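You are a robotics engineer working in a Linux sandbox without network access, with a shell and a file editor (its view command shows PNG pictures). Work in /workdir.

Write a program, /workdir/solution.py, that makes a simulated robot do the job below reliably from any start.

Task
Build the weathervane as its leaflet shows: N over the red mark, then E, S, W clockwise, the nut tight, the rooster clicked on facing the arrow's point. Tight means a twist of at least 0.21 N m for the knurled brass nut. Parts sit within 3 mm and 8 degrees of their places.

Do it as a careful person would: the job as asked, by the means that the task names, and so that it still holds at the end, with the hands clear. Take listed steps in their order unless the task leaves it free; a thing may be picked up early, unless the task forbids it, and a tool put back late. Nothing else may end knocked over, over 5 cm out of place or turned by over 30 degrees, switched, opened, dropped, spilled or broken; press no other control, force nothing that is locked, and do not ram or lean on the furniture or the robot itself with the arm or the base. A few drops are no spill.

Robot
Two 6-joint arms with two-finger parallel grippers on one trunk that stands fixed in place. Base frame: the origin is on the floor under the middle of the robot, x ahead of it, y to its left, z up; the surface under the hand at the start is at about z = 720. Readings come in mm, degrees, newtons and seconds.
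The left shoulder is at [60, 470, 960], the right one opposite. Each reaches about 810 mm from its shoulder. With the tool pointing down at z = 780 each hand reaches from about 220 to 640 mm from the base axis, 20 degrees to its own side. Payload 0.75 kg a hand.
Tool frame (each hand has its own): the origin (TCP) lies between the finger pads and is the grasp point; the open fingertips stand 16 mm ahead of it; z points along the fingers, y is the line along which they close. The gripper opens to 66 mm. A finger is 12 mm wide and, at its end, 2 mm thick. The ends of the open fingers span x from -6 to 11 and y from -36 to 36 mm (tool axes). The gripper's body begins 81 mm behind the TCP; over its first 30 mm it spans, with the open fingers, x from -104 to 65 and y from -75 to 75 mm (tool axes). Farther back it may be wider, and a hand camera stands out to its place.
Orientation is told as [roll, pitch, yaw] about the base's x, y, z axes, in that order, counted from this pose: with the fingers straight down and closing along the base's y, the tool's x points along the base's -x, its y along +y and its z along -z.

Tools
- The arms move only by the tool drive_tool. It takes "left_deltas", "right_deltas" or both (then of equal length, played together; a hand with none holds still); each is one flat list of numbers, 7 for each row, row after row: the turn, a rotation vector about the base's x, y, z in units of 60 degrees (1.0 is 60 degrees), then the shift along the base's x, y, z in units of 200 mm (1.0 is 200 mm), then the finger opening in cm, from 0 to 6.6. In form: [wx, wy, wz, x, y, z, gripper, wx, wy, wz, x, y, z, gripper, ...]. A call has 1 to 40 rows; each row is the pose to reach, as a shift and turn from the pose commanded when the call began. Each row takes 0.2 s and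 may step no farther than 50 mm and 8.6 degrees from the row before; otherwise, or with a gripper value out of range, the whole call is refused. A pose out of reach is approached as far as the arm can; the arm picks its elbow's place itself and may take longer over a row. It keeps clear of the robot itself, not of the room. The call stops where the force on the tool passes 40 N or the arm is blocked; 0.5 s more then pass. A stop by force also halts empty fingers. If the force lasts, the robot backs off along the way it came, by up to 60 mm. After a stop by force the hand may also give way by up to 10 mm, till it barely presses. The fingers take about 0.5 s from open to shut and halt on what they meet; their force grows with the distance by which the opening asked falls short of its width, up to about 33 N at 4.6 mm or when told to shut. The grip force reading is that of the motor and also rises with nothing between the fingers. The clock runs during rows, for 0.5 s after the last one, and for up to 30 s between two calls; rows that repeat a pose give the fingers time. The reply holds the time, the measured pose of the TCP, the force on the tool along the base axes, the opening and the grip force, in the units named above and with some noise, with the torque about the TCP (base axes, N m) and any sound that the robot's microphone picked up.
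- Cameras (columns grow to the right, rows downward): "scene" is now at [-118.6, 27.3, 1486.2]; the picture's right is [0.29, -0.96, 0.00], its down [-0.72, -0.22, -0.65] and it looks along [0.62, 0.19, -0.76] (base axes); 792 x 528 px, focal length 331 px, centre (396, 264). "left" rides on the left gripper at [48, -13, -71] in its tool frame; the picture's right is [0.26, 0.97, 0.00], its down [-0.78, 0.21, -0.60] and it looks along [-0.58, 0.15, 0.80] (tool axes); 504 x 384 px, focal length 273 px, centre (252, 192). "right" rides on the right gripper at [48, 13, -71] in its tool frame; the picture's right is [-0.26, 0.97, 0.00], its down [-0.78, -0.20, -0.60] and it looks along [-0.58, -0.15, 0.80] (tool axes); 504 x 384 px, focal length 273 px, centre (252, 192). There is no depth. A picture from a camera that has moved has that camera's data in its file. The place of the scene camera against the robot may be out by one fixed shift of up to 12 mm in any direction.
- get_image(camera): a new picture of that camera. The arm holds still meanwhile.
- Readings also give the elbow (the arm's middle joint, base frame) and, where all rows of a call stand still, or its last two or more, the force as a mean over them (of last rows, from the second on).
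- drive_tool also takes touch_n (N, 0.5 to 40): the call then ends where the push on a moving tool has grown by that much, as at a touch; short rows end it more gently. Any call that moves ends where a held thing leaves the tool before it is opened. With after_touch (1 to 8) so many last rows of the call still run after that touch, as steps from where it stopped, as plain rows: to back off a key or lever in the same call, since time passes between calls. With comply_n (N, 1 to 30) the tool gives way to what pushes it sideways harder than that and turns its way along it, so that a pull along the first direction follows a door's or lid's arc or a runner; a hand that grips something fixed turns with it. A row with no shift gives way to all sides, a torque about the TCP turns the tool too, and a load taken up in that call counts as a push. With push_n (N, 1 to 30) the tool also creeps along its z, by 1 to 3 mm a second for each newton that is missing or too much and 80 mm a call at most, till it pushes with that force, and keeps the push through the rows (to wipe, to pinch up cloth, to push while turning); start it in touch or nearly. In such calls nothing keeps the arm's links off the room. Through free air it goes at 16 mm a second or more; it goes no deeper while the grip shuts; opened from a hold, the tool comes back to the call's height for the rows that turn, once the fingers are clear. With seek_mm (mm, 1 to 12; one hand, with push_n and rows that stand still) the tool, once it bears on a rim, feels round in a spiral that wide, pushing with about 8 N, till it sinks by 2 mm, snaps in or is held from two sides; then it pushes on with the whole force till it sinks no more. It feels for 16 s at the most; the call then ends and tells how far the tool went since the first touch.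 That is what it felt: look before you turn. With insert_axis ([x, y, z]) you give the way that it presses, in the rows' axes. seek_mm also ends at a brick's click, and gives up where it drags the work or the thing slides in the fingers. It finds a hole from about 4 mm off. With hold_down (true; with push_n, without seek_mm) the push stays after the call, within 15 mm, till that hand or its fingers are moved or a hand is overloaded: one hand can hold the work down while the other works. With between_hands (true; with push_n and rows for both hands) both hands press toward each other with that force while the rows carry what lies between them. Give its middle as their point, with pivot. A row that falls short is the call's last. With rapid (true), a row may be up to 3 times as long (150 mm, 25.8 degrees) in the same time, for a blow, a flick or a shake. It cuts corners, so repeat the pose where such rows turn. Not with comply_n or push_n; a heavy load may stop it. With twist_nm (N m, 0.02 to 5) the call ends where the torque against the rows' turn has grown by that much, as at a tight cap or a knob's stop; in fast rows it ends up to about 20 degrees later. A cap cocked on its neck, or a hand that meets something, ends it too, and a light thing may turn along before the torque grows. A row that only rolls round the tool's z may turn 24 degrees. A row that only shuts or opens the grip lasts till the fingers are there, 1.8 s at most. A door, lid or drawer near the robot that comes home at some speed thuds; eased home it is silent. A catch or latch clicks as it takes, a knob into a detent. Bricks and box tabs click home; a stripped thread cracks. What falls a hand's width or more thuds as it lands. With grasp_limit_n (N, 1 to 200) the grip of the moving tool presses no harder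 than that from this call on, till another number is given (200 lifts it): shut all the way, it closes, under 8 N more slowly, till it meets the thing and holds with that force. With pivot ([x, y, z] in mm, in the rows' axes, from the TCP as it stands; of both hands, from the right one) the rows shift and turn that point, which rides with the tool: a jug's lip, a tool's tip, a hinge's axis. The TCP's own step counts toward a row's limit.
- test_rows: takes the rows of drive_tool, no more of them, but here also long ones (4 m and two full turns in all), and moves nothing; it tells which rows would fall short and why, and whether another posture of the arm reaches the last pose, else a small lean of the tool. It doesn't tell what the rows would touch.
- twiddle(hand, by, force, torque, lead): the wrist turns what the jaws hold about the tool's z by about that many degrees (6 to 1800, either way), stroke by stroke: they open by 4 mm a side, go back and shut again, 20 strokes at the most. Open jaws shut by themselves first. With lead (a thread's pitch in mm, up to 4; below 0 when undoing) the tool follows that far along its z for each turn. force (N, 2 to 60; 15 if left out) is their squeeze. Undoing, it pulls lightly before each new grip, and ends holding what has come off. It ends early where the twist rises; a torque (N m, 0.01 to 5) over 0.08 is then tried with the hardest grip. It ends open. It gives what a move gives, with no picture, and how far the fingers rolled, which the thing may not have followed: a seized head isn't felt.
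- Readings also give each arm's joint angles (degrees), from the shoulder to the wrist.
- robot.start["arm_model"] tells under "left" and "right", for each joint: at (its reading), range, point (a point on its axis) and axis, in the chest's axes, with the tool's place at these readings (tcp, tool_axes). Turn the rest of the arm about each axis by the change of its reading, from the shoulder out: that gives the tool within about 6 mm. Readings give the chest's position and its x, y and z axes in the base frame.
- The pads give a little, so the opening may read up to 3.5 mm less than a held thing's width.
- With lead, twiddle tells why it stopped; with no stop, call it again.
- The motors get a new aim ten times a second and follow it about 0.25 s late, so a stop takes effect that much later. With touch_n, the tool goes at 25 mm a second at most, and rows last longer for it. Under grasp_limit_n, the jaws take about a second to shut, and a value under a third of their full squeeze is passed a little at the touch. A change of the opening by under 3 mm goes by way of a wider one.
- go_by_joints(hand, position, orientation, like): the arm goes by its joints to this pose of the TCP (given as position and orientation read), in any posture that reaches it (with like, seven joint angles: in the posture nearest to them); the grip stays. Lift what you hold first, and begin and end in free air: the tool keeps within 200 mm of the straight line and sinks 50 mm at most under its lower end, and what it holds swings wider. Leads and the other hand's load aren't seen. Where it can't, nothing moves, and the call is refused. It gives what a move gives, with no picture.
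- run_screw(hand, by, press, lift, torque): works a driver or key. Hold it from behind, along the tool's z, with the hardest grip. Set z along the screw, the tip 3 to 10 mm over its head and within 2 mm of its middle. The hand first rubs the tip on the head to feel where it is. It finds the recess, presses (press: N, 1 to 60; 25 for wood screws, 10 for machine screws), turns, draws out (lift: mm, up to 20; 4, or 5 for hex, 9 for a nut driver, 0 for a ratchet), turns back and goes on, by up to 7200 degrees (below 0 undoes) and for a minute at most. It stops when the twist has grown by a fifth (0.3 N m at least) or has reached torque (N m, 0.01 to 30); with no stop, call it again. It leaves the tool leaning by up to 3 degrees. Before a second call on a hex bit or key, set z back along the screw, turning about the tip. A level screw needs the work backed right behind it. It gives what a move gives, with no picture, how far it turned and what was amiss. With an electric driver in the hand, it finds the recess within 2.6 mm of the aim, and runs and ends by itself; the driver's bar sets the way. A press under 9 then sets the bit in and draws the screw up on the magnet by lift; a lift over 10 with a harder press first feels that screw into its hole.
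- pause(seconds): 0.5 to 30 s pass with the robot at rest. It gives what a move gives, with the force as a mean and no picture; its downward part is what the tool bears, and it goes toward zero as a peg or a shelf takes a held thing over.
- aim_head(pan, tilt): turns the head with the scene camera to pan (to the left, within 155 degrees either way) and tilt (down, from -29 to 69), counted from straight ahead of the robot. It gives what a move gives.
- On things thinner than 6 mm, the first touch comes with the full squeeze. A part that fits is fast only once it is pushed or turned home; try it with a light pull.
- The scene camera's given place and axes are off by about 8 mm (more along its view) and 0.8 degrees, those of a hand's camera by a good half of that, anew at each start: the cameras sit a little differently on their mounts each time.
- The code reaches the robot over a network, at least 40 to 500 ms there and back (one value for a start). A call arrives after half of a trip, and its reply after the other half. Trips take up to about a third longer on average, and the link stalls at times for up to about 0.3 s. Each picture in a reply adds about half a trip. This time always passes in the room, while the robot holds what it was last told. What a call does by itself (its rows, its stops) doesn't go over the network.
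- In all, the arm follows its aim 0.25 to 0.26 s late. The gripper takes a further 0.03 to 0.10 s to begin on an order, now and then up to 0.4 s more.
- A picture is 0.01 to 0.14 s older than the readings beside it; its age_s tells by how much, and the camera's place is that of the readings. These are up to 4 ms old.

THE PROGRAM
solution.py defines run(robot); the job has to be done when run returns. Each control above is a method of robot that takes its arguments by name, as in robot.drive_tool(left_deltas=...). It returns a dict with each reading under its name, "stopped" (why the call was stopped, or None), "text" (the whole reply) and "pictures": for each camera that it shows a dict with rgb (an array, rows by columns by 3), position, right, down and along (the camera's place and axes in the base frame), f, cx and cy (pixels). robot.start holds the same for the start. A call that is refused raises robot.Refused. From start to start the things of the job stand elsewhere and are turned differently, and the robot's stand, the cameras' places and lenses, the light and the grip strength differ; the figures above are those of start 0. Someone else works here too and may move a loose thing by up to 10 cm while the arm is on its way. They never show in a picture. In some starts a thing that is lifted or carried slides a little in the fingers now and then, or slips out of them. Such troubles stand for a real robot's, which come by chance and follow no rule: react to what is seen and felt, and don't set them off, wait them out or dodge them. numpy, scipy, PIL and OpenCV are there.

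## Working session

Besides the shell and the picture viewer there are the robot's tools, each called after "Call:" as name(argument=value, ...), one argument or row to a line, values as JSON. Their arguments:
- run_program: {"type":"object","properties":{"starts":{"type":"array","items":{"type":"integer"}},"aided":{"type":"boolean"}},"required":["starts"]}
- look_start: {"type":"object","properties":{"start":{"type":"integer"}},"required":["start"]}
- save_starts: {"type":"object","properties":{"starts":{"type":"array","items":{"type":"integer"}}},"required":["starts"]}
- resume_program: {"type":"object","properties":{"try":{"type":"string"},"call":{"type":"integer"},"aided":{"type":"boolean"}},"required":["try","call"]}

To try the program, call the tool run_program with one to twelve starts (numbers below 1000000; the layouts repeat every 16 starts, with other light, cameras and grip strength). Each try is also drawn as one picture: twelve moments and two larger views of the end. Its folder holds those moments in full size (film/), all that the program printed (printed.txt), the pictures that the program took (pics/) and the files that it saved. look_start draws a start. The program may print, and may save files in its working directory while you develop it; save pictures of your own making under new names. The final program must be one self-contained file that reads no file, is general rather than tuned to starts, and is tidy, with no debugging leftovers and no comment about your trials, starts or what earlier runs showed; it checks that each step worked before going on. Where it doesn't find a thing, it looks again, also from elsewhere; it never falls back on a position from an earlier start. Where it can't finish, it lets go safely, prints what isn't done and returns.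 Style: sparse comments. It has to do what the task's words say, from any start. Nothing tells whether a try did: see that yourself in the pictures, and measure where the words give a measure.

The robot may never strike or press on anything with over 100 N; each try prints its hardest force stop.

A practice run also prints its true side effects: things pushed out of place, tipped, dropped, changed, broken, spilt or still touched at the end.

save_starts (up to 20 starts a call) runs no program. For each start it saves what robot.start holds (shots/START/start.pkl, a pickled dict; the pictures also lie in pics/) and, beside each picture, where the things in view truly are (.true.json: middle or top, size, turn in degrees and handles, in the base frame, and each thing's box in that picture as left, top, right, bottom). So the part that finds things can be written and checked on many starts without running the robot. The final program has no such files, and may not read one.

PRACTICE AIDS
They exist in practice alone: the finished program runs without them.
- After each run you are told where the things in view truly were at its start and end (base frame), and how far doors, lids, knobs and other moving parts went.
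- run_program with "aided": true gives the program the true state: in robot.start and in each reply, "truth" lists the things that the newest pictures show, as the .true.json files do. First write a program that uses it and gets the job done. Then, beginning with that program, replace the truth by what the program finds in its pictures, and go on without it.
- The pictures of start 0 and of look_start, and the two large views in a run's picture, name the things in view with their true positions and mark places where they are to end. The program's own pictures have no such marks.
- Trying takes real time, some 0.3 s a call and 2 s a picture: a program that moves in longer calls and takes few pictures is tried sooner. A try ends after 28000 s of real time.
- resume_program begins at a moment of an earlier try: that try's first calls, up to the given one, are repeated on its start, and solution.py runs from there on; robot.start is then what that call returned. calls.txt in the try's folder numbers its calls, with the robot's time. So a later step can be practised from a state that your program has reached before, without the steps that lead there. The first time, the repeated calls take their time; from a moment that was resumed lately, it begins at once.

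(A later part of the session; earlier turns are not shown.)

```bash
cd /workdir; cat dev/p7_plan.py
```

```text
# ---------------------------------------------------------------- choosing grips and places

PAD = np.array([2.5, 0.0, 9.0])
FLIP, ACROSS, QUARTERS, ROUND = (0, 180), (90, 270), (0, 90, 180, 270), tuple(range(0, 360, 15))
HOLDS = {
    # where the pads go (x, z), the part's width there, its turns against the hand, a cost
    "base": [(0, 47, 7.8, QUARTERS, 0), (0, 65, 7.8, QUARTERS, 1.5)],
    "cupola": [(0, 34, 56, QUARTERS, 0)],
    "roof": [(0, 30, 22, QUARTERS, 0)],
    "large ball": [(0, 16, 36, ROUND, 0), (0, 18.5, 36, ROUND, 4)],
    "cross": [(0, 15, 24, QUARTERS, 0)],
    "small ball": [(0, 12, 27, ROUND, 0), (0, 14.5, 27, ROUND, 4)],
    "nut": [(0, 11, 27.5, ROUND, 0), (0, 15, 27.5, ROUND, 4)],
    "N": [(0, 37, 5, FLIP, 0), (0, 41, 27, ACROSS, 3)],
    "E": [(0, 37, 5, FLIP, 0), (0, 47, 24.4, ACROSS, 3)],
    "S": [(0, 37, 5, FLIP, 0), (0, 43, 26, ACROSS, 4)],
    "W": [(0, 37, 5, FLIP, 0), (0, 49, 37.4, ACROSS, 3)],
    "arrow": [(0, 13, 18, (0, 15, -15, 30, -30, 180, 165, 195, 150, 210), 0), (0, 32.5, 5.5, ROUND, 4)]
             + [(x, 19, 5, FLIP, 2 + abs(x) / 25) for x in (-50, -25, 25, 50, 72)],
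    "rooster": [(0, 48, 6.5, FLIP, 0), (0, 58, 6.5, FLIP, 1.5)],
}
FLAT_HOLDS = {
    # for parts that lie flat: where the fingertips go (x, z), the width, the line of closing, the height over the ground
    "N": [(0, 30, 26.8, 0, 2.35), (13.5, 31.7, 36.7, 90, 2.35), (-13.5, 31.7, 36.7, 90, 2.35)],
    "E": [(0, 15.5, 27.8, 0, 2.35), (0, 47, 23.6, 0, 2.35), (0, 25.2, 50.4, 90, 2.35)],
    "S": [(0, 15.5, 27.8, 0, 2.35), (0, 25, 25.4, 0, 2.35), (0, 25.2, 50.4, 90, 2.35)],
    "W": [(0, 15.5, 27.8, 0, 2.35), (0, 48.5, 37.2, 0, 2.35), (13.5, 31.7, 37, 90, 2.35), (-13.5, 31.7, 37, 90, 2.35)],
    "arrow": [(0, 8, 17.7, 0, 8.85)] + [(x, 18.7, 4.9, 90, 7) for x in (-45, -20, 20, 45)],
    "rooster": [(0, 9, 15.7, 0, 7.85), (-8.5, 46.5, 32.4, -70, 5)],
}
TUMBLES = {"cupola": (90,), "roof": (129, 180), "large ball": (50, 90), "small ball": (50, 90), "cross": (180,),
           "nut": (50, 90, 180)} | dict.fromkeys(FLAT_HOLDS, (90, -90))
REVERSIBLE = ("cupola", "large ball", "small ball", "nut")
SYMMETRY = {name: HOLDS[name][0][3] for name in ("cupola", "roof", "large ball", "cross", "small ball", "nut", "W")} | {"block": FLIP}
STACK = {"cupola": 20, "roof": 72, "large ball": 106, "cross": 134, "small ball": 150, "nut": 170}
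NUT_LOOSE, ARROW_SEAT, ROOSTER_SEAT, PIN, TAB = 176.0, 188.0, 23.0, 11.0, 12.0
SLOTS = {name: rz(turn) @ shift(SLOT_RADIUS, 0, 16 - TAB) @ rz(facing)
         for name, turn, facing in zip(LETTERS, (-90, 180, 90, 0), (180, 180, 0, 0))}
ORDER = [*STACK, *LETTERS, "arrow", "rooster"]
BULK = {"base": [(57, 57, 0, 20), (4, 4, 0, 205)], "cupola": [(28, 28, 20, 72)], "roof": [(36, 36, 72, 85), (18, 18, 85, 106)],
        "large ball": [(17, 17, 106, 134)], "cross": [(77, 7, 134, 150)], "W": [(83, 3, 150, 188)]}
RELAY, TURNING = 6.0, 0.45


def alike(name, pose):
    """The poses in which the part looks the same as in this one."""
    return pose @ np.array([rz(turn) for turn in SYMMETRY.get(name, (0,))])


def needs(name):
    """The parts that have to be on before this one."""
    return list(STACK) if name in LETTERS else ORDER[:ORDER.index(name)]


def place(name):
    """Where the leaflet shows a part, seen from the base."""
    if name in LETTERS:
        return raised(SLOTS[name], STACK["cross"])
    return shift(0, 0, STACK.get(name, ARROW_SEAT + ROOSTER_SEAT * (name == "rooster")))


@cache
def assembly(names):
    """The base with these parts in their places, as one shape."""
    solids = [apply(place(name), solid) for name in names for solid in SHAPES[name].solids]
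    return Shape(UNMARKED.solids + solids, step=2.0) if names else UNMARKED


def attitudes(name, tilts, step, tip=rx):
    """Poses in which the part rests on the plane z = 0, tipped over by each of the tilts and turned in steps."""
    shape, turns, poses = SHAPES[name], SYMMETRY.get(name), []
    for tilt in tilts:
        middle, corners = apply(tip(tilt), shape.middle), apply(tip(tilt), shape.corners)
        rest = shift(*-middle[:2] * bool(tilt), -corners[:, 2].min()) @ tip(tilt)
        poses += [rz(yaw) @ rest for yaw in np.arange(0, turns[1] if turns and tilt % 180 == 0 else 360, step)]
    return poses


def upturned(name, pose):
    return pose @ shift(0, 0, SHAPES[name].high[2]) @ rx(180)


def seat(name, scene):
    """Where a part has to go, given how the part that carries it stands."""
    if name in LETTERS:
        return scene["cross"] @ rz(90 * round(wrap(heading(scene["base"]) - heading(scene["cross"])) / 90)) @ SLOTS[name]
    return raised(scene["arrow"], ROOSTER_SEAT) if name == "rooster" else scene["base"] @ place(name)


def gates(name):
    """The heights over its place at which a part meets something that it has to slip onto or into."""
    if name in LETTERS or name == "rooster":
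        return [PIN if name == "rooster" else TAB]
    height = place(name)[2, 3]
    return [top - height for top in (ROD_TOP, LEDGE) if top > height]


def without(scene, name):
    return {other: pose for other, pose in scene.items() if other != name}


def foreseen(scene, site, name):
    """The scene with the base on the site and everything mounted that comes before this part."""
    return {**scene, "base": site, **{done: site @ place(done) for done in ORDER[:ORDER.index(name)]}}


def over_nut(base, height, turn=0.0):
    """The tool's pose that holds the nut from above with its bottom at this height."""
    return base @ raised(rz(turn), height + 11 + PAD[2]) @ ry(180)


class Plan:
    """One way to take a part and bring it to a goal; grip is the tool's pose in the part's frame."""

    def __init__(self, arm, grip, width, goal, spare=13):
        self.arm, self.grip, self.width, self.goal = arm, grip, width, goal
        self.opening = min(OPEN, width + spare)


@cache
def grips_for(name):
    """All the tool poses in which the part can be held, with their widths and costs."""
    rows = []
    for x, z, width, turns, cost in HOLDS[name]:
        fingers = np.concatenate([FINGER_SKIN[s] + (0, s * (width / 2 + 0.8), 0) for s in (-1, 1)])
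        most = 100 if name in ("nut", *LETTERS) else 80
        for turn, tilt in product(turns, range(-most, most + 1, 5)):
            inset, drop = (12, 0) if name == "cupola" else (9, 1.5) if name == "cross" and abs(tilt) >= 25 else (0, 0)
            grip = shift(x, 0, z - drop) @ rz(turn) @ shift(-inset * np.sign(tilt), 0, 0) @ pointing(0, tilt) @ shift(*-PAD)
            if SHAPES[name].gap(apply(grip, fingers), 1) > 0:
                rows.append((grip, width, cost + (tilt / 40) ** 2 + 0.3 * (tilt < 0)))
    for (x, z, width, line, height), turn, side, slant in product(FLAT_HOLDS.get(name, ()), ACROSS, (-1, 1), range(-48, 49, 8)):
        grip = shift(x, 0, z) @ ry(line) @ rz(turn) @ pointing(0, 90 * side + slant) @ shift(*-PAD)
        down = np.sign(grip[1, 2])
        beyond = (down * apply(grip, FINGERS[1].corners)[:, 1]).max() - height + 1.3
        rows.append((shift(0, -down * max(beyond, 0), 0) @ grip, width, 9 + bool(line) + (slant / 30) ** 2))
    for turn, side in product(ROUND if name in REVERSIBLE else (), ACROSS):
        height = SHAPES[name].high[2]
        rows.append((shift(0, 0, height / 2) @ rz(turn) @ rx(side) @ shift(*-PAD), height, 9))
    return [np.array(column) for column in zip(*rows)]


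def pinches(name, pose):
    """Grips for a part that lies anyhow: the fingers close level, about its middle or about one of its pieces."""
    shape, rows = SHAPES[name], []
    points, centre = apply(pose, shape.points), apply(pose, shape.middles.mean(0))
    spots = np.unique([centre, *apply(pose, shape.middles[:4])], axis=0)
    for spot, bearing, tilt in product(spots, ROUND, range(-30, 71, 10)):
        tool = frame(spot) @ pointing(bearing, tilt) @ shift(*-PAD)
        tool = raised(tool, max(0, points[:, 2].min() + 1.3 - apply(tool, FINGERS[1].corners)[:, 2].min()))
        x, y, z = apply(inv(tool), points).T
        between = y[(z < 16) & (np.abs(x - PAD[0]) < 5 + 0.28 * (16 - z))]
        if len(between) > 5 and np.ptp(between) < OPEN - 7:
            width = np.ptp(between)
            rows.append((inv(pose) @ tool @ shift(0, between.min() + width / 2, 0), width, np.linalg.norm(spot - centre) / 10 + width / 15))
    return [np.array(column) for column in zip(*rows)]


def awkward(arm, tools, rise=30):
    lowest = (tools[..., 2, :3] @ HOUSING.solids[0][1].T).min(-1) + tools[..., 2, 3]
    return np.where(lowest > TABLE, strain(arm.solve([tools, backed(tools, 45), raised(tools, rise)])).max(0), np.inf)


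class Planner:
    """Searches arms, grips and goals for the least awkward way that is in reach and clear."""

    def __init__(self, rig, name, scene, rise=30, grips=None):
        self.arms, self.name, self.start, self.rise, self.memo = rig.arms, name, scene[name], rise, {}
        self.rooms = {arm: Room(rig, arm, without(scene, name), others=()) for arm in rig.arms}
        self.grips, self.widths, self.costs = grips or grips_for(name)
        self.tried = rig.parts[name].tried

    def repeats(self, arm):
        """For each grip, a cost for being like those that the arm has already tried on the part where it now is."""
        tools = self.start @ self.grips
        return sum(6 * np.exp(-((tools - tool)[:, :3] ** 2).sum(1) @ (2.5, 2.5, 2.5, 0.001)) for by, tool in self.tried if by is arm)

    def tight(self, arm, tools, opening, part_pose=None):
        """A cost for how closely the hand passes things along a line of tool poses."""
        path = arm.line(tools, 16)
        if path is None:
            return np.inf
        gap, room, count = 14, self.rooms[arm], 2 * len(FINGER_SKIN[1])
        for q in path:
            points = arm.skin(arm.frames(q), opening)
            gap = min(gap, room.gap(points[count:], gap + 2) - 2)
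            gap = min(gap, 4 * room.gap(points[:count], 4)) if gap >= 3 else gap
            if part_pose is not None and gap >= 3:
                points, shape = apply(inv(part_pose), points), SHAPES[self.name]
                gap = min(gap, shape.gap(points[count:], gap), 8 * shape.gap(points[:count], 2))
            if gap < 3:
                return np.inf
        return ((14 - gap) / 6) ** 2 + 0.3 * strain(path).max()

    def end_cost(self, plan, taking):
        """A cost for coming to the part with open fingers and lifting it, or for lowering it and leaving."""
        pose, rise = (self.start, 30) if taking else (plan.goal, self.rise)
        arm, tool = plan.arm, pose @ plan.grip
        key = arm, plan.width, (tool[:3].round(2) + 0.0).tobytes()
        if key not in self.memo:
            cost = self.tight(arm, [tool, backed(tool, 45)], plan.opening, pose)
            self.memo[key] = cost if cost == np.inf else cost + self.tight(arm, [tool, raised(tool, rise)], plan.width)
        return self.memo[key]

    def ease(self, arm, poses, taking, picks, exact):
        """For each of the picked grips, the cost at the best of the poses; only if exact is the room around them heeded."""
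        costs = awkward(arm, poses[:, None] @ self.grips[picks], self.rise)
        least = costs.min(0, initial=np.inf)
        for i in np.flatnonzero(least < np.inf) if exact else ():
            plans = (Plan(arm, self.grips[picks[i]], self.widths[picks[i]], poses[k]) for k in np.argsort(costs[:, i])[:1 if taking else 3])
            least[i] += next((cost for cost in (self.end_cost(plan, taking) for plan in plans) if cost < np.inf), np.inf)
        return least

    def best(self, goals, most=30.0, extra=0.0, spare=13):
        """The cheapest plan to any of the goals (poses of the part), or None."""
        costs = np.array([self.costs + self.repeats(arm) + awkward(arm, self.start @ self.grips)
                          + awkward(arm, goals[:, None] @ self.grips, self.rise) for arm in self.arms])
        costs += np.reshape(extra, (-1, 1))
        stage = np.zeros(costs.shape, int)
        while costs.min() < most:
            a, g, k = np.unravel_index(costs.argmin(), costs.shape)
            plan = Plan(self.arms[a], self.grips[k], self.widths[k], goals[g], spare)
            if stage[a, g, k] == 2:
                plan.cost = costs[a, g, k]
                return plan
            entries = (a, g, k) if stage[a, g, k] else (a, slice(None), k)
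            costs[entries] += self.end_cost(plan, not stage[a, g, k]) - 0.3
            stage[entries] += 1
        return None


def seats(name, scene):
    """The poses in which a part may go on; the arrow can be turned on its pin afterwards."""
    return alike("nut" if name == "arrow" else name, seat(name, scene))


def mounting(rig, name, scene, most=30.0):
    return Planner(rig, name, scene, gates(name)[0] + 20).best(seats(name, scene), most, 3.5 * np.sign(ROUND) if name == "arrow" else 0)


def adapted(rig, plan, rise, turns):
    """The goal after the least of the turns at which the hand can reach it with the grip that it really has, or None."""
    part = plan.arm.held
    planner = Planner(rig, part.name, rig.scene(), rise)
    goals = (plan.goal @ rz(turn) for turn in sorted(turns, key=lambda turn: abs(wrap(turn))))
    return next((goal for goal in goals if planner.end_cost(Plan(plan.arm, inv(part.local), plan.width, goal), False) < np.inf), None)


def crowding(name, points):
    """A cost for a hand's points, seen from the base, coming near what is mounted before this part."""
    before = ORDER[:ORDER.index(name)] + ["base"]
    x, y, z = np.abs(points[..., 0]), np.abs(points[..., 1]), points[..., 2]
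    far, near = np.maximum(x, y), np.minimum(x, y)
    gap = np.min([np.maximum(np.maximum(far - a, near - b), np.maximum(low - z, z - high)).min(-1, initial=99)
                  for part in BULK if part in before for a, b, low, high in BULK[part]], 0)
    return np.where(gap < 4, np.inf, (np.maximum(16 - gap, 0) / 6) ** 2)


def outlook(rig, name, scene, sites):
    """For each site of the base, roughly what it would cost to mount the part from where it lies."""
    planner = Planner(rig, name, {other: pose for other, pose in scene.items() if other not in ["base"] + ORDER[:ORDER.index(name)]})
    places, backs, least = alike(name, place(name)), np.linalg.inv(sites), np.full(len(sites), np.inf)
    places = places[::len(places) // 6 or 1]
    for arm in rig.arms:
        hand = np.concatenate([BODY_SKIN[arm.sign][::3], *(FINGER_SKIN[s][::8] + (0, 12 * s, 0) for s in (-1, 1))])
        hand = np.r_[hand, hand - (0, 0, 45)]
        costs = planner.costs + awkward(arm, planner.start @ planner.grips)
        picks = np.argsort(costs)[:(costs < (14 if name in LETTERS else RELAY)).sum()]
        for k in picks[::len(picks) // 20 or 1]:
            grip = planner.grips[k]
            cost = costs[k] + planner.end_cost(Plan(arm, grip, planner.widths[k], None), True)
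            cost += crowding(name, apply(places[0] @ grip, hand[:len(hand) // 2])) if name in LETTERS else 0
            if cost < np.inf:
                cost = cost + awkward(arm, sites[:, None] @ places @ grip, gates(name)[0] + 20).min(1)
                better, points = cost < least, apply(planner.start @ grip, hand)
                points = points[points[:, 2] < sites[0, 2, 3] + ROD_TOP + 15]
                cost = cost[better] + crowding(name, points @ backs[better, :3, :3].swapaxes(1, 2) + backs[better, None, :3, 3])
                least[better] = np.minimum(least[better], cost)
    return least


def board_spots(board, xs, ys):
    return apply(board, [(x, y, BOARD_TOP) for x in xs for y in ys])


def holder_points(board):
    return apply(board, np.concatenate([rect(28, 16, 21, x, y) for x, y in HOLDERS]))


def haul(start, goal):
    """The poses through which a part is shoved. The base turns by its rod only on the move, so it may go to and fro."""
    distance, angle = apart(start, goal)
    legs = 1 if distance < 12 or angle < TURNING * distance else 3 if angle < 3 * TURNING * distance else 5
    poses = np.array(blend(start, goal, 6 * legs))
    shares = 1 - np.abs(np.arange(1, len(poses) + 1) / 6 % 2 - 1)
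    poses[:, :3, 3] = start[:3, 3] + shares[:, None] * (goal - start)[:3, 3]
    return poses


def can_haul(start, site):
    distance, angle = apart(start, site)
    return angle < 4 or (distance > 24 and angle < 5 * TURNING * distance)


def slab_gap(start, site, points):
    """How near the base's slab comes to the points while it slides to the site."""
    backs = np.linalg.inv(haul(start, site))
    return np.abs(points @ backs[:, :2, :3].swapaxes(1, 2) + backs[:, None, :2, 3]).max(2).min() - 57


def in_the_way(scene, site, name):
    points, base = apply(scene[name], SHAPES[name].points[::6]), scene["base"]
    return site is not base and slab_gap(base, site, points) < min(15, slab_gap(base, base, points) - 1)


def nut_strain(rig, sites):
    return np.min([strain(arm.solve(over_nut(sites, NUT_LOOSE + 35, turn))) for arm in rig.arms for turn in QUARTERS], 0)


def rate_sites(rig, scene):
    """Poses that the base can be slid to, and roughly what the job would cost there."""
    base, board = scene["base"], scene["board"]
    loose = [name for name in ORDER if name in scene]
    spots = np.array([frame(p, base[:3, :3]) for p in [base[:3, 3], *board_spots(board, range(-180, 181, 20), range(-80, 81, 20))]])
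    reach = nut_strain(rig, spots)
    sites, costs = [], []
    for k, turn in product(np.flatnonzero(reach < 1.5), range(-60, 61, 15)):
        site = spots[k] @ rz(turn) if k or turn else base
        edge = (np.abs(apply(inv(board) @ site, rect(114, 114, 0))[:, :2]) - (270, 140)).max()
        if site is base or (edge < 12 and can_haul(base, site) and slab_gap(base, site, holder_points(board)) > 15):
            near = [name for name in loose if apart(scene[name], blend(base, site, 2)[0])[0] < 110 + SHAPES[name].radius + apart(base, site)[0] / 2]
            moved = [name for name in near if in_the_way(scene, site, name)]
            if len(moved) < 3:
                sites.append((site, moved))
                costs.append(6 * reach[k] + apart(base, site)[0] / 100 + abs(turn) / 90 + 2 * (site is not base))
    for name in set(loose) - {"arrow"} if sites else ():
        direct = np.minimum(outlook(rig, name, scene, np.array([site for site, _ in sites])), 30 if name in LETTERS else RELAY + 2)
        costs += np.where([name in moved for _, moved in sites], RELAY + 2, direct)
    return [site for site, _ in sites], np.array(costs)


def free_poses(name, scene, site, rests=None):
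    """Poses on the board in which the part would rest clear of everything (upright, or in these attitudes), with their costs."""
    shape, rests = SHAPES[name], rests or attitudes(name, (0,), 15 if SYMMETRY.get(name) is QUARTERS else 30)
    others = [apply(pose, SHAPES[other].points[::5]) for other, pose in scene.items() if other not in (name, "board")]
    others += [holder_points(scene["board"])] + [apply(pose, SHAPES["base"].points[::12]) for pose in blend(scene["base"], site, 4)]
    tree = cKDTree(np.concatenate(others)[:, :2])
    poses = np.array([frame(p) @ rest for p in board_spots(scene["board"], range(-225, 226, 25), range(-100, 101, 25)) for rest in rests])
    outline = shape.points[::len(shape.points) // 40]
    points = outline @ poses[:, :2, :3].swapaxes(1, 2) + poses[:, None, :2, 3]
    gaps = np.minimum(tree.query(points)[0], points[..., 0] - TRUNK_PLATE.high[0] + 10).min(1)
    distances = np.linalg.norm(poses[:, :2, 3] - site[:2, 3], axis=1)
    fine = (gaps > 20) & (distances > 100)
    return poses[fine], (np.maximum(50 - gaps, 0) / 20)[fine] ** 2 + (np.maximum(180 - distances, 0) / 35)[fine] ** 2


def holder_poses(board):
    return np.array([board @ shift(x, y, BOARD_TOP) @ rz(turn) for x, y in HOLDERS for turn in FLIP])


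def resting_places(name, scene, site, flat=False):
    """Where the part can be put upright (a letter: in a free holder), or else lying as it does now, with the costs."""
    if flat:
        tilts = ([min(TUMBLES[name], key=lambda tilt: np.linalg.norm((rx(tilt) - scene[name])[2, :3]))] if name in FLAT_HOLDS
                 else [tilt for tilt in TUMBLES[name] if tilt not in (50, 180)] or TUMBLES[name])
        return free_poses(name, scene, site, attitudes(name, tilts, 30))
    if name not in LETTERS:
        return free_poses(name, scene, site)
    poses = [pose for pose in holder_poses(scene["board"]) if all(apart(pose, other)[0] > 20 for other in without(scene, name).values())]
    return np.reshape(poses, (-1, 4, 4)), np.zeros(len(poses))


def putting_down(rig, arm, scene):
    """A plan that puts down what the hand holds, or None."""
    name, grip = arm.held.name, inv(arm.held.local)
    poses, costs = resting_places(name, scene, scene["base"])
    poses, planner = alike(name, poses[:, None]).reshape(-1, 4, 4), Planner(rig, name, scene)
    costs = np.repeat(costs, len(SYMMETRY.get(name, (0,)))) + awkward(arm, poses @ grip)
    plans = [Plan(arm, grip, arm.plan.width, poses[k]) for k in np.argsort(costs)[:200:1 + len(costs) // 500] if costs[k] < np.inf]
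    return next((plan for plan in plans if planner.end_cost(plan, False) < np.inf), None)


def hindrance(rig, name, scene, site, poses):
    """For each pose of the part, a cost for standing where the hands pass with the parts that come before it."""
    lanes, outline = [np.zeros((1, 3))], SHAPES[name].points[::len(SHAPES[name].points) // 60]
    for other in needs(name):
        plan = other in scene and not rig.parts[other].built and mounting(rig, other, foreseen(without(scene, name), site, other), 16)
        for pose, back in product((scene[other], plan.goal), (0, 45)) if plan else ():
            lanes.append(plan.arm.skin(plan.arm.frames(plan.arm.solve(backed(pose @ plan.grip, back))), plan.opening))
    gaps = cKDTree(np.concatenate(lanes)).query(outline @ poses[:, :3, :3].swapaxes(1, 2) + poses[:, None, :3, 3], distance_upper_bound=30)[0]
    return (np.maximum(30 - gaps.min(1), 0) / 7) ** 2


def staging(rig, name, scene, site, flat=False):
    """A plan that stands the part (or lays it flat) on a spot from which it can be mounted on the site, or None."""
    lying, ahead = lean(scene[name]) > 25, foreseen(scene, site, name)
    if flat and not lying:
        return None
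    planner, mounter = Planner(rig, name, scene), Planner(rig, name, ahead, gates(name)[0] + 20)
    poses, costs = resting_places(name, scene, site, flat)
    picks = np.arange(len(planner.grips))
    picks = picks[(picks % (7 if SYMMETRY.get(name) is ROUND else 3 if name == "arrow" else 2) == 0) | (lying & (planner.costs >= 9))]
    leaving = [planner.ease(arm, alike(name, scene[name]), True, picks, lying and name in FLAT_HOLDS) for arm in rig.arms]
    if not len(poses) or np.min(leaving) == np.inf:
        return None
    first, second = [], []
    for arm, away in zip(rig.arms, leaving):
        there = np.array([planner.costs[picks] + awkward(arm, pose @ planner.grips[picks]) for pose in poses])
        goals = seats(name, ahead) if lying else alike(name, seat(name, ahead))
        arriving = mounter.ease(arm, goals, False, picks, flat)
        if flat:
            stands, prices = resting_places(name, scene, site)
            arriving = np.minimum(arriving, RELAY + planner.ease(arm, stands[np.argsort(prices)[:150]], False, picks, True))
        first.append((there + away).min(1))
        second.append((there + arriving).min(1))
    costs += np.min(first, 0) + 1.5 * np.min(second, 0) + hindrance(rig, name, scene, site, poses)
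    for _ in range(14):
        if costs.min() < np.inf:
            pose = poses[costs.argmin()]
            plan = planner.best(alike(name, pose), 16 + 20 * lying)
            if plan and (mounting(rig, name, {**ahead, name: pose}, 30 if lying or name in LETTERS else RELAY)
                         or flat and staging(rig, name, {**scene, name: pose}, site)):
                return plan
            similar = (poses[:, :3, :3] * pose[:3, :3]).sum((1, 2)) > 2.6
            costs += 4 * similar * (np.linalg.norm(poses[:, :2, 3] - pose[:2, 3], axis=1) < 40)
            costs[(poses == pose).all((1, 2))] = np.inf
    return None


def freeing(rig, name, scene):
    """A plan that takes a part out of a corner by any grip and puts it, the same way up, where a hand has room; or None."""
    start, shape = scene[name], SHAPES[name]
    middle, grips = apply(start, shape.middle), pinches(name, start)
    rest = shift(*-middle[:2], -apply(start, shape.corners)[:, 2].min()) @ start
    poses, costs = free_poses(name, scene, scene["base"], [rz(yaw) @ rest for yaw in range(0, 360, 45)])
    spots = (poses @ frame(shape.middle))[:, :3, 3]
    costs += 9 * (np.linalg.norm(spots - middle, axis=1) < 50)
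    for arm in sorted(rig.arms, key=lambda arm: apart(arm.origin, start)[0]) if grips and len(poses) else ():
        prices = costs + 3 * awkward(arm, np.array([frame(spot + 20 * UP) for spot in spots]) @ pointing(0))
        picks = np.argsort(prices)[:80]
        plan = Planner(rig, name, scene, grips=grips).best(poses[picks], 40, prices[picks], 8)
        if plan:
            return plan
    return None


def shoving(rig, name, scene, goal):
    """A plan that slides or turns a part to the goal without lifting it, or None."""
    plan = Planner(rig, name, scene, 10).best(goal[None])
    poses = [scene[name], *haul(scene[name], goal)]
    return plan if plan and plan.arm.line([pose @ plan.grip for pose in poses], 16) is not None else None


def obstacle(rig, name, scene):
    """The name of a loose part that keeps the hands from mounting this one, or None."""
    others = [other for other in ORDER if other in scene and other != name and not rig.parts[other].built]
    others.sort(key=lambda other: min(apart(scene[other], scene[end])[0] for end in (name, "base")))
    for other in others[:5]:
        rest = without(scene, other)
        helps = mounting(rig, name, rest) or any(staging(rig, name, rest, scene["base"], flat) for flat in (False, True))
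        if helps and staging(rig, other, scene, scene["base"]):
            return other
    return None


def easiest_letter(rig, names, scene):
    plans = [(mounting(rig, name, scene), name) for name in names]
    return min(plans, key=lambda option: option[0].cost if option[0] else np.inf)


def rehearse(rig, scene, site):
    """What building on the site would cost, and which parts would first have to be set elsewhere."""
    scene, relays = dict(scene), []
    cleared = {name: pose for name, pose in scene.items() if name not in ORDER or not in_the_way(scene, site, name)}
    if site is not scene["base"] and not shoving(rig, "base", cleared, site):
        return 2000, []
    cost, ahead, letters = 0.0, foreseen(scene, site, "N"), [name for name in LETTERS if name in scene]
    while letters:
        plan, name = easiest_letter(rig, letters, ahead)
        if plan is None and (len(letters) > 1 or not staging(rig, name, ahead, site)):
            return 1000 + 100 * len(letters), []
        cost += plan.cost + 3 * max(0, plan.cost - RELAY) if plan else 35
        ahead[name] = site @ place(name)
        letters.remove(name)
    for name in sorted(set(ORDER) & set(scene) - set(LETTERS), key=lambda name: (name != "cross", ORDER.index(name))):
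        blocking = in_the_way(scene, site, name)
        plan = None if blocking else mounting(rig, name, foreseen(scene, site, name), 16)
        relay = staging(rig, name, scene, site) if plan is None or plan.cost > RELAY + 3 or lean(scene[name]) > 25 else None
        if relay:
            scene[name] = relay.goal
            relays.append(name)
        cost += RELAY + 2 if relay else plan.cost if plan else 2000 if blocking else 100
    return cost, relays


def choose_site(rig, scene):
    """Where on the board to build, so that the arms can do every step, and which parts to move first."""
    (sites, costs), tried = rate_sites(rig, scene), []
    while len(tried) < min(len(sites), 14) and (len(tried) < 2 or min(tried)[0] > 45 + 3 * len(tried)):
        k = costs.argmin()
        cost, relays = rehearse(rig, scene, sites[k])
        tried.append((cost + 2 * (sites[k] is not scene["base"]) + 8 * nut_strain(rig, sites[k]), k, relays))
        costs += [8 * math.exp(-(d / 35) ** 2 - (a / 25) ** 2) for d, a in (apart(sites[k], site) for site in sites)]
    cost, k, relays = min(tried, default=(np.inf, None, []))
    return (sites[k], relays) if cost < 2000 else (scene["base"], [])
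```

```bash
cd /workdir; cat dev/p0_head.py dev/p2_models.py; cat dev/harness.py dev/m.py dev/ck.py dev/show.py
```

```text
import math
from contextlib import suppress
from functools import cache, partial
from itertools import cycle, islice, product

import cv2
import numpy as np
from scipy.optimize import linear_sum_assignment
from scipy.sparse.csgraph import dijkstra
from scipy.spatial import cKDTree
from scipy.spatial.transform import Rotation

DEG = np.pi / 180
UP = np.array([0.0, 0.0, 1.0])


def unit(v):
    v = np.asarray(v, float)
    return v / (np.linalg.norm(v, axis=-1, keepdims=True) + 1e-12)


def wrap(angle, period=360.0):
    return (angle + period / 2) % period - period / 2


def rot(v):
    return cv2.Rodrigues(np.asarray(v, float))[0]


def rotvec(R):
    return Rotation.from_matrix(R[:3, :3]).as_rotvec()


def frame(p=(0, 0, 0), R=None):
    T = np.eye(4)
    T[:3, 3] = p
    if R is not None:
        T[:3, :3] = R
    return T


def shift(x, y, z):
    return frame((x, y, z))


def rx(angle):
    c, s = math.cos(angle * DEG), math.sin(angle * DEG)
    return np.array([[1, 0, 0, 0], [0, c, -s, 0], [0, s, c, 0], [0, 0, 0, 1]])


def ry(angle):
    c, s = math.cos(angle * DEG), math.sin(angle * DEG)
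    return np.array([[c, 0, s, 0], [0, 1, 0, 0], [-s, 0, c, 0], [0, 0, 0, 1]])


def rz(angle):
    c, s = math.cos(angle * DEG), math.sin(angle * DEG)
    return np.array([[c, -s, 0, 0], [s, c, 0, 0], [0, 0, 1, 0], [0, 0, 0, 1]])


def inv(T):
    return frame(-T[:3, :3].T @ T[:3, 3], T[:3, :3].T)


def apply(T, points):
    return np.asarray(points, float) @ T[:3, :3].T + T[:3, 3]


def twist(d):
    return frame(d[:3], rot(d[3:]))


def untwist(T):
    return np.r_[T[:3, 3], rotvec(T)]


def apart(a, b):
    """Distance (mm) and angle (degrees) between two poses."""
    cosine = ((a[:3, :3] * b[:3, :3]).sum() - 1) / 2
    return np.linalg.norm(a[:3, 3] - b[:3, 3]), math.degrees(math.acos(min(1, max(-1, cosine))))


def blend(a, b, count):
    turn, way = rotvec(inv(a) @ b), b[:3, 3] - a[:3, 3]
    return [frame(a[:3, 3] + way * t, a[:3, :3] @ rot(turn * t)) for t in np.arange(1, count + 1) / count]


def adjoint(T):
    """Carries a small motion (shift, turn) from the frame T into its parent."""
    R, A = T[:3, :3], np.zeros((6, 6))
    A[:3, :3] = A[3:, 3:] = R
    x, y, z = T[:3, 3]
    A[:3, 3:] = np.array([[0, -z, y], [z, 0, -x], [-y, x, 0]]) @ R
    return A


def heading(T):
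    return np.degrees(np.arctan2(T[1, 0] - T[0, 1], T[0, 0] + T[1, 1]))


def lean(T):
    return np.degrees(np.arccos(np.clip(T[2, 2], -1, 1)))


def spread(xy, z, tilt, yaw):
    return np.diag(np.array([xy, xy, z, tilt * DEG, tilt * DEG, yaw * DEG]) ** 2)


# ---------------------------------------------------------------- the kit, the gripper

TABLE = 720.0
BOARD_TOP = 9.0
ROD_TOP, LEDGE = 205.0, 165.8
SLOT_RADIUS = 66.1
HOLDERS = [(130, -97), (200, -97), (130, -35), (200, -35)]
LETTERS = "NESW"


def ball(radius, height, hole):
    a = np.linspace(-1, 1, 7) * np.arcsin(height / 2 / radius)
    return Shape([lathe(*zip(radius * np.cos(a), height / 2 + radius * np.sin(a)))],
                 [(ring(hole, height), UP), (ring(hole, 0), -UP)])


def letter(*lines, overlap=0.0):
    solids = [box(12, 4.7, 0, 13.3), box(27.8, 4.7, 13.3, 16.7)]
    for line in lines:
        for a, b in zip(np.array(line[:-1], float), np.array(line[1:], float)):
            solids.append(stroke(a - overlap * unit(b - a), b + overlap * unit(b - a), 4.7, 4.7))
    return Shape(solids, step=1.0)


def holed(solids, hole, height):
    return Shape(solids, [(hole + (0, 0, height), UP), (hole, -UP)])


def make_shapes():
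    square = rect(9.2, 9.2, 0)
    quarters = [rz(90 * k) for k in range(4)]
    shapes = {
        "board": Shape([box(540, 280, 0, BOARD_TOP)] + [box(27.9, 15.8, BOARD_TOP, 21, x, y) for x, y in HOLDERS], step=3),
        "base": Shape([[rect(112, 112, 0), rect(114.2, 114.2, 1.2), rect(114.2, 114.2, 18.8), rect(112, 112, 20)], box(7.7, 7.7, 20, LEDGE),
                       lathe((2.85, LEDGE), (2.85, 180), n=12), lathe((2.4, 180), (2.4, 203), (0.9, ROD_TOP), n=12)],
                      [(np.array([(-26.2, -31.7, 20), (26.2, -31.7, 20), (0, -53.9, 20)]), UP)], 2.0),
        "block": Shape([box(78, 61, 0, 41)], [(ring(4, 41, 12), UP)]),
        "cupola": holed([box(55.8, 55.8, 0, 52)], square, 52),
        "roof": holed([[rect(72, 72, 0), rect(72, 72, 2.9), rect(21.8, 21.8, 21.2)], box(21.8, 21.8, 21.2, 34)], square, 34),
        "large ball": ball(17.9, 28, 5.65),
        "small ball": ball(13.3, 20, 5.65),
        "nut": holed([lathe((8.5, 0), (8.5, 4), n=12), lathe((13.7, 4), (13.7, 14))], ring(3.1, 0, 12), 14),
        "cross": Shape([box(23.6, 23.6, 0, 16)]
                       + [apply(q, s) for q in quarters for s in (box(43.8, 5.6, 0.3, 5.5, 33.6), box(21.4, 13.3, 0.4, 15.6, SLOT_RADIUS))],
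                       [(square + (0, 0, 16), UP), (square, -UP)] + [(apply(q, rect(13.1, 5.9, 15.6, SLOT_RADIUS)), UP) for q in quarters]),
        "N": letter([(-11.05, 16), (-11.05, 50)], [(11.05, 16), (11.05, 50)], [(-11.1, 48.8), (11.1, 18.5)]),
        "E": letter([(-9.8, 16), (-9.8, 50.3)], [(-9.8, 48), (11.4, 48)], [(-9.8, 33.2), (7.4, 33.2)], [(-9.8, 18.3), (11.4, 18.3)]),
        "S": letter([(10.7, 43.9), (4.3, 48.1), (-4.5, 48.1), (-10.2, 43.4), (-9.8, 37.6), (-4, 34.4), (5.2, 32.8), (10.4, 29),
                     (10.7, 23.2), (5, 19.2), (-3.9, 19.1), (-10, 23.2)], overlap=0.8),
        "W": letter([(-16.3, 49.6), (-8, 17.8), (0, 41.6), (8, 17.8), (16.3, 49.6)]),
        "arrow": Shape([lathe((8.85, 0), (8.85, 22.5)), lathe((2.6, 22.5), (2.6, 32), (1, 34), n=12), box(127, 4.7, 16.2, 21.1, 0.8),
                        plate([(64.3, 6.1), (93.9, 18.7), (64.3, 31.3)], 4.6)]
                       + [plate([(-93.6, 18.7 + s), (-85, 18.7), (-59.1, 18.7), (-69, 18.7 + s)], 2.6) for s in (-12.7, 12.7)]),
        "rooster": Shape([lathe((7.85, 0), (7.85, 15), (4.3, 19.5), n=16), plate([(-4.2, 19.5), (4.2, 19.5), (6.2, 32), (-6.2, 32)], 5.9),
                          plate(oval(0, 45.3, 51.7, 33.3), 5.9), plate(oval(-3, 46.2, 29.7, 15.6), 6.7),
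                          plate([(10, 57), (18.4, 79), (28.7, 76), (28.7, 58.5), (24.6, 42)], 5.9),
                          plate(oval(24.8, 80.7, 13.9, 13.9, 12), 5.9), plate(oval(31.9, 71.4, 5.5, 11, 10), 4.6),
                          plate([(30, 83.3), (39, 80.3), (30, 78.5)], 4)]
                         + [plate(oval(23.8 + 6.25 * i, 90.6 - 2 * abs(i), 6.2, 11.7, 10), 4.6) for i in (-1, 0, 1)]
                         + [plate(feather, 4.4) for feather in (
                             [(-16.6, 57.7), (-18.8, 76.2), (-24.6, 87.3), (-32.9, 91.7), (-31.9, 76), (-28, 50)],
                             [(-36.1, 79.8), (-45.1, 79.8), (-39.8, 68), (-27, 52), (-27, 70)],
                             [(-43.1, 68.9), (-51.5, 65.9), (-44.8, 58.8), (-27, 49), (-28, 60)],
                             [(-46.5, 57.6), (-51.6, 52), (-42.9, 47.2), (-24, 45.7), (-28, 54)])]),
    }
    return shapes


def finger_solid(side, *sections):
    return [[(a, side * inner, z), (b, side * inner, z), (b, side * outer, z), (a, side * outer, z)]
            for a, b, inner, outer, z in sections]


SHAPES = make_shapes()
UNMARKED = Shape(SHAPES["base"].solids, step=2.0)
ROD = Shape(SHAPES["base"].solids[1:], step=1.0)
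TIP, KNEE = (8.9, -1.1, 0.16, 1.7, 16), (19.6, -20.2, 5.44, 25.7, -38)
WINDOWS = {side: np.array([(2.7, 1.92 * side, -2), (9.9, 5.44 * side, -38), (-10.2, 5.44 * side, -38)]) for side in (-1, 1)}
FINGERS = {side: Shape([finger_solid(side, TIP, KNEE)], step=8) for side in (-1, 1)}
KNUCKLES = {side: Shape([finger_solid(side, KNEE, (29, -29, 6.5, 32, -52)),
                         finger_solid(side, (29, -29, 6.5, 32, -52), (29, -29, 8, 38, -82))], step=8) for side in (-1, 1)}
HOUSING = Shape([box(68, 152, -125, -81), box(76, 80, -235, -125), box(78, 54, -160, -100, -69)], step=20)
CAMERA_CASE = {side: box(36, 28, -100, -62, 50, -13 * side) for side in (-1, 1)}
FINGER_SKIN = {side: np.r_[skin(FINGERS[side].solids, 3.5), skin(KNUCKLES[side].solids, 7)] for side in (-1, 1)}
BODY_SKIN = {side: skin(HOUSING.solids + [CAMERA_CASE[side]], 10) for side in (-1, 1)}
LIMB = Shape([box(330, 70, -35, 35, 150)], step=40)
LIMB_SKIN = skin(LIMB.solids, 25)
TABLE_TOP = Shape([box(3000, 3000, 0, TABLE)], step=1000)
TRUNK_PLATE = Shape([box(400, 1400, 600, 835, -25)], step=200)
CLUTTER = Shape([box(2400, 600, 0, 330, 0, 620), box(600, 1200, 0, 700, -760, 720)], step=400)
UNSEEN = Shape([box(760, 560, 0, 105, 0, 40)], step=400)
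VANE_SPACE = Shape([lathe((95, 0), (95, 235), (45, 300), n=12)], step=400)


# ---- development only
import pickle as _pickle, time as _time, traceback as _tb
np.set_printoptions(precision=1, suppress=True, linewidth=200)
NAMES={'weathervane base':'base','louvred cupola':'cupola','copper roof':'roof','large copper ball':'large ball','compass cross':'cross','small copper ball':'small ball','north letter':'N','east letter':'E','south letter':'S','west letter':'W','vane arrow':'arrow','knurled brass nut':'nut','painted rooster':'rooster','grey parts board':'board'}
def tpose(t):
    k=NAMES[t['name']]; z=t['foot_top_z'][0] if t['tilt']<2 else t['centre'][2]-t['size'][2]/2
    return shift(*t['centre'][:2],z)@rz(t['yaw'])@shift(6.5*(k=='rooster'),0,0)
CAP=1e9;DROP={}
class Cap(BaseException): pass
class Rec:
    def __init__(s, robot):
        s.robot=robot; s.start=robot.start; s.Refused=robot.Refused; s.log=[('start',{},robot.start)]; s.truth={}; s.seen={}; s.n=0; s.np=0; s.t0=_time.time(); s.t=0; s.see(robot.start)
    def see(s,r):
        s.t=r.get('t',s.t)
        for t in r.get('truth') or []:
            if t['name'] in NAMES:
                k=NAMES[t['name']]; o=s.truth.get(k); s.truth[k]=t
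                if o and getattr(s,'rig',0) and not any(a.held and (s.rig.parts[k] is a.held or s.rig.parts[k].rides(a.held)) for a in s.rig.arms) and s.rig.parts[k].known:
                    d=np.linalg.norm(np.subtract(o['centre'],t['centre'])); e=np.linalg.norm(apply(s.rig.parts[k].pose(),SHAPES[k].middle)-t['centre'])
                    if d>6 and e>18: s.say('MOVED',tr(s,k),'from',o['centre'])
    def __getattr__(s,name):
        f=getattr(s.robot,name)
        def g(**kw):
            if s.t>CAP: raise Cap()
            r=f(**kw); s.n+=1; s.see(r); s.last=r
            c=dict(r)
            if r.get('pictures'):
                s.np+=1; c['pictures']={k:{**p,'rgb':cv2.imencode('.png',p['rgb'])[1]} for k,p in r['pictures'].items()}
            s.log.append((name,kw,c))
            if r.get('stopped') or 'heard' in r.get('text',''): s.say('!!',name,[l[:110] for l in r['text'].split('\n') if not l.startswith(('left','right','chest','head ','t:'))])
            return r
        return g
    def save(s): _pickle.dump(s.log,open('log.pkl','wb'))
    def say(s,*a,loud=False):
        line='[%d %.0fs %.0fr] '%(s.n,s.t,_time.time()-s.t0)+' '.join(map(str,a))
        with open('trace.txt','a') as f: f.write(line+'\n')
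        if loud: print(line,flush=True)
def tr(rec,k):
    t=rec.truth[k]; return '%s true %s yaw %s tilt %s z %s'%(k,t['centre'],t['yaw'],t['tilt'],t['foot_top_z'])
def ps(T): return '(%.1f %.1f %.1f y%.1f l%.1f)'%(*T[:3,3],heading(T),lean(T))
def sc(fits): return ' '.join('%s:%.2f'%(p.name[:5],f.score) for p,f in fits.items() if f)
def mark(rec,rig,label,extra=None):
    N=rig.belief.nodes; ix=lambda n:None if n is None else N.index(n)
    S=dict(n=rec.n,start=rec.start,P=rig.belief.covariance,nodes=[(ix(n.parent),n.local) for n in N],truth=rec.truth,extra=extra,
        parts={k:{a:v for a,v in vars(p).items() if a not in('belief','parent','local','slot','shape','tried')} for k,p in rig.parts.items()},
        arms=[dict(offsets=a.joints.offsets,q=a.q,held=a.held and a.held.name,v={k:getattr(a,k) for k in('mount','gripped','asked','opening','way','bias','band','aim','wanted','reply','overlap','difference')}) for a in rig.arms])
    _pickle.dump(S,open('ck_%s.pkl'%label,'wb')); rec.say('== mark',label) if not label.isdigit() else None
def restore(rec,path,rig=None):
    S=_pickle.load(open(path,'rb')); rec.start=S['start']; rec.n=S['n']; rec.truth=S['truth']; rig=rig or Rig(rec); N=rig.belief.nodes
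    rig.belief.covariance=S['P']
    for n,(p,l) in zip(N,S['nodes']): n.parent=None if p is None else N[p]; n.local=l
    for k,v in S['parts'].items(): vars(rig.parts[k]).update(v)
    for a,d in zip(rig.arms,S['arms']):
        a.joints.offsets=d['offsets']; a.joints.read(d['q']); a.held=d['held'] and rig.parts[d['held']]; vars(a).update(d['v'])
    rig.extra=S['extra']
    return rig
def d6(T): return untwist(T)*[1,1,1,57.3,57.3,57.3]
def mark_job(rec,b,k): mark(rec,b.rig,str(k),dict(k=k,head=b.finder.head,searching=b.rig.searching,b={a:getattr(b,a) for a in('tight','clicked','unsure','strokes','tightenings','pointings')})); rec.say('== step',k,'cpu %.0f'%_time.process_time())
def restore_job(rec,b,path):
    restore(rec,path,b.rig); vars(b).update(b.rig.extra.get('b') or dict(tight=b.rig.extra['tight'])); b.finder.head=b.rig.extra['head']; b.rig.searching=b.rig.extra.get('searching',False); return b.rig.extra['k']
def ds(p): return 'NONE' if not p else '%s%d w%.0f x%.0f(%.1f)'%(p.arm.side[0].upper(),round(180-lean(p.grip)),p.width,apply(p.grip,PAD)[0],p.cost)
def trel(rec,k,host='base'):
    if k not in rec.truth or host not in rec.truth: return '-'
    T=inv(tpose(rec.truth[host]))@tpose(rec.truth[k]); return 'T(%.0f %.0f %.0f y%.0f l%d)'%(*T[:3,3],heading(T),rec.truth[k]['tilt'])
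def instrument(rec):
    fits=[]
    def wrap_(cls,name,after,before=None):
        f=getattr(cls,name)
        def g(self,*a,**k):
            x=before and before(self,*a,**k); r=f(self,*a,**k); after(self,r,x,*a,**k); return r
        setattr(cls,name,g)
    def scores():
        t=' '.join(fits); fits.clear(); return t
    def on_fit(self,r,x,cam,view,part,*a,**k):
        fits.append('%s.%s:%s'%('LR'[cam is self.arms[1].camera],'rod' if k.get('shape') is ROD else 'van' if len(a)>3 else part.name[:3],'-' if r is None else int(100*r.score))); del fits[:-14]
    wrap_(Rig,'fit',on_fit)
    rel=lambda p,h:ps(inv(h.pose())@p.pose())
    wrap_(Builder,'take',lambda s,r,x,part,plan:rec.say('took',part.name,ds(plan),'open',plan.arm.opening,scores(),'err',d6(inv(plan.grip)@inv(part.local))[:3]),lambda s,*a:fits.clear())
    wrap_(Builder,'lift',lambda s,r,x,part,plan:rec.say(' lifted',scores(),'in hand',d6(plan.grip@part.local),plan.arm.opening))
    wrap_(Builder,'compare',lambda s,r,x,arms,part,host:rec.say('  see',x,scores(),rel(part,host),trel(rec,part.name,host.name)),lambda s,arms,part,host:rel(part,host))
    wrap_(Builder,'thread',lambda s,r,x,arm,host,goal,h:rec.say(' thread',r,d6(inv(host.pose()@goal)@arm.held.pose()),arm.reply[arm.side+'_force'],trel(rec,arm.held.name,host.name)))
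    wrap_(Builder,'set_down',lambda s,r,x,plan:rec.say(' set down',scores(),ps(x.pose()),tr(rec,x.name)),lambda s,plan:plan.arm.held)
    wrap_(Builder,'shove',lambda s,r,x,part,goal:rec.say('shoved',scores(),ps(part.pose()),'goal',ps(goal),tr(rec,part.name),))
    wrap_(Builder,'mount',lambda s,r,x,name:rec.say('mounted',name,np.array(s.offset(name)),trel(rec,name)))
    wrap_(Builder,'stroke',lambda s,r,x,arm:rec.say(' stroke %.0f %.2f'%r,arm.q,arm.opening,arm.reply[arm.side+'_moment'],s.tight,trel(rec,'nut'),tr(rec,'base')))
    wrap_(Arm,'settle',lambda s,r,x,tool,*a,**k:apart(s.tool.pose(),tool)[0]>4 and rec.say('  unsettled',(s.tool.pose()-tool)[:3,3],s.q,s.reply[s.side+'_force']))
    wrap_(Arm,'press',lambda s,r,x,*a,**k:rec.say('  pressed',a,k,'moved',(s.tool.pose()-x)[:3,3]),lambda s,*a,**k:s.tool.pose())
    def err(f,k):
        if k not in rec.truth: return '-'
        T=f.base.pose()@inv(tpose(rec.truth['base']))@tpose(rec.truth[k]); P=f.parts[k].pose(); c=f.base.pose()@inv(tpose(rec.truth['base']))@np.r_[rec.truth[k]['centre'],1]
        return 'err %s yaw %.0f lean %.0f/%d'%((apply(P,SHAPES[k].middle)-c[:3]).round(0),0 if SYMMETRY.get(k) is ROUND else wrap(heading(P)-heading(T),(SYMMETRY.get(k) or (0,360))[1]),lean(P),rec.truth[k]['tilt'])
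    wrap_(Finder,'candidates',lambda s,r,x,part,sp,tum:rec.say('  cands',part.name,['','tumbled','propped'][tum],len(s.shots),[(int(100*v),*(inv(s.board.pose())@P)[:3,3].round().astype(int).tolist(),int(lean(P))) for v,P in sorted(r,key=lambda f:-f[0])[:3]]))
    wrap_(Finder,'accept',lambda s,r,x,part,pose:rec.say(' found',part.name,scores(),err(s,part.name)),lambda *a:fits.clear())
    wrap_(Finder,'find_letters',lambda s,r,x:rec.say(' letters',[(k,s.parts[k].known and err(s,k)) for k in LETTERS]))
    wrap_(Finder,'find_mark',lambda s,r,x:rec.say(' board',len(s.shots),err(s,'board'),ps(s.base.pose()),tr(rec,'base')))
    wrap_(Finder,'follow_base',lambda s,r,x:rec.say(' base',ps(x),ps(s.base.pose()),tr(rec,'base')),lambda s:s.base.pose())
    wrap_(Finder,'judge',lambda s,r,x,part,pose,shots=None:(shots or part.known) and fits.append('%s:%d/%d'%(part.name[:3],100*r[0],r[1])))
    wrap_(Finder,'read_letters',lambda s,r,x,shots:rec.say('  read',' '.join(t.split('/')[0] for t in scores().split())),lambda *a:fits.clear())
    wrap_(Finder,'find',lambda *a:0,lambda s,part,n:part.lost and rec.say(' seek',part.name,scores(),tr(rec,part.name)))
    wrap_(Finder,'relocate',lambda s,r,x:rec.say(' reloc',len(s.shots),scores(),err(s,'board')),lambda s:fits.clear())
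    wrap_(Finder,'take_stock',lambda s,r,x:rec.say(' stocked',scores()))
    wrap_(Builder,'review',lambda s,r,x:rec.say('review',[(k,np.array(s.offset(k)),trel(rec,k)) for k in ORDER if s.parts[k].known],[a for a,_ in s.remaining()]))
    wrap_(Builder,'clear_hands',lambda *a:0,lambda s:rec.say('TROUBLE',repr(__import__('sys').exc_info()[1]),scores(),[a.held and a.held.name for a in s.rig.arms]))
    rng=np.random.default_rng(int(abs(sum(rec.start['left_position']+rec.start['right_position']))*10)); todo={k for k,p in DROP.items() if rng.random()<p}
    if 'letter' in todo: todo.add(LETTERS[rng.integers(4)])
    rec.say('will drop',todo)
    call0=Rig.call
    def call(s,name,**k):
        for arm in s.arms:
            key=arm.side+'_deltas'
            if name=='drive_tool' and key in k and arm.held and arm.held.name in todo and not arm.held.built and len(k[key])>=70 and 'push_n' not in k:
                rows=np.reshape(k[key],(-1,7)); i=rng.integers(0,len(rows)-5); rows[i:i+3,6]=min(6.6,arm.opening/10+1.4); k[key]=rows.ravel().tolist()
                todo.discard(arm.held.name); rec.say('DROP',arm.held.name,'row',i,'of',len(rows),'at',arm.aim[:3,3]+200*rows[i,3:6])
        return call0(s,name,**k)
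    Rig.call=call
    wrap_(Builder,'carry',lambda *a:0,lambda s,name,plan:plan and rec.say('carry',name,ds(plan),'spare %.0f'%(plan.opening-plan.width),'to',ps(plan.goal)))
    wrap_(Builder,'relay',lambda s,r,x,name,site,flat=False:r or rec.say('no relay',name,flat))
    def guard(name):
        f=getattr(Builder,name)
        def g(s):
            try: return f(s)
            except Trouble: raise
            except Exception: rec.say('BUG',_tb.format_exc()); raise
        setattr(Builder,name,g)
    for name in ('next_step','prepare','review'): guard(name)
    f1=Finder.take_stock
    def ts(s):
        try: return f1(s)
        except Trouble: raise
        except Exception: rec.say('BUG',_tb.format_exc()); raise
    Finder.take_stock=ts
    f0=Trouble.__init__
    Trouble.__init__=lambda s,m:(f0(s,m),rec.say('RAISE',m,' '.join(fits)))[0]
    wrap_(Arm,'follow',lambda s,r,x,path,free=True,hold=1,**k:hold==3 and rec.say('   wring %.1f %.1f'%(path[-1][5],s.q[5]),s.reply[s.side+'_moment']))
def true_pose(rec,k):
    t=rec.truth[k]; T=tpose(t)
    if t['tilt']>=2 and k!='board':
        B=tpose(rec.truth['board']); p=(inv(B)@T)[:2,3]; over=np.abs(p)-(270,140); n=np.zeros(3); i=over.argmax(); n[i]=np.sign(p[i]); n=B[:3,:3]@n
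        R=rot(np.cross(UP,n)*t['tilt']*DEG)@T[:3,:3]; T=frame(np.array(t['centre'])-R@SHAPES[k].middle,R)
    return T


def run(robot):
    rec=Rec(robot); instrument(rec); b=None
    try:
        if RESUME: rec.start=_pickle.load(open(RESUME,'rb'))['start']
        b=Builder(rec); rec.rig=b.rig; k=first=0
        if RESUME: k=first=restore_job(rec,b,RESUME)
        for j,step in enumerate(b.steps()):
            if j>=min(first,2) and k<=LAST:
                step(); k+=1; mark_job(rec,b,k)
    except Cap: print('CAP')
    except Trouble as t: print('Gave up:',t)
    except Exception: _tb.print_exc(limit=-4,file=__import__('sys').stdout); rec.say(_tb.format_exc())
    finally:
        rec.t0=rec.t0; globals()['CAP']=1e9
        try: b.clear_hands()
        except Exception: rec.say(_tb.format_exc())
        rec.save(); print(rec.n,'calls',[a for a,_ in b.remaining()])
"""b=load('023_start34',14): current code, state of a checkpoint, no robot"""
import glob,pickle,os,sys,time
exec(compile(''.join(open(f).read() for f in sorted(glob.glob('/workdir/dev/p[0-9]_*.py'))+['/workdir/dev/harness.py']),'sol','exec'),globals())
class Dummy:
    Refused=type('Refused',(Exception,),{})
def load(run,k):
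    path='/workdir/runs/%s/ck_%d.pkl'%(run,k); d=Dummy(); d.start=pickle.load(open(path,'rb'))['start']; rec=Rec(d); b=Builder(rec); os.chdir('/tmp'); restore_job(rec,b,path); b.rec=rec; return b
import sys,glob
sys.path.insert(0,'/workdir/dev')
from mont import mont
from PIL import Image
d=sorted(glob.glob('/workdir/runs/%s*'%sys.argv[1]))[0]
fs=[f for f in sorted(glob.glob(d+'/pics/*.png'),key=lambda f:int(f.split('/')[-1].split('_')[0]))]
sel=eval('fs[%s]'%sys.argv[2]) if ':' in sys.argv[2] else [f for n in eval('[%s]'%sys.argv[2]) for f in fs if int(f.split('/')[-1].split('_')[0])==n]
print([f.split('/')[-1] for f in sel])
ims=[Image.open(f).rotate(0 if 'scene' in f else 180) for f in sel]
if len(sys.argv)>5: ims=[i.crop(eval(sys.argv[5])) for i in ims]
mont(ims,'/workdir/pics/a.png',int(sys.argv[3]) if len(sys.argv)>3 else 3,float(sys.argv[4]) if len(sys.argv)>4 else .9)
```

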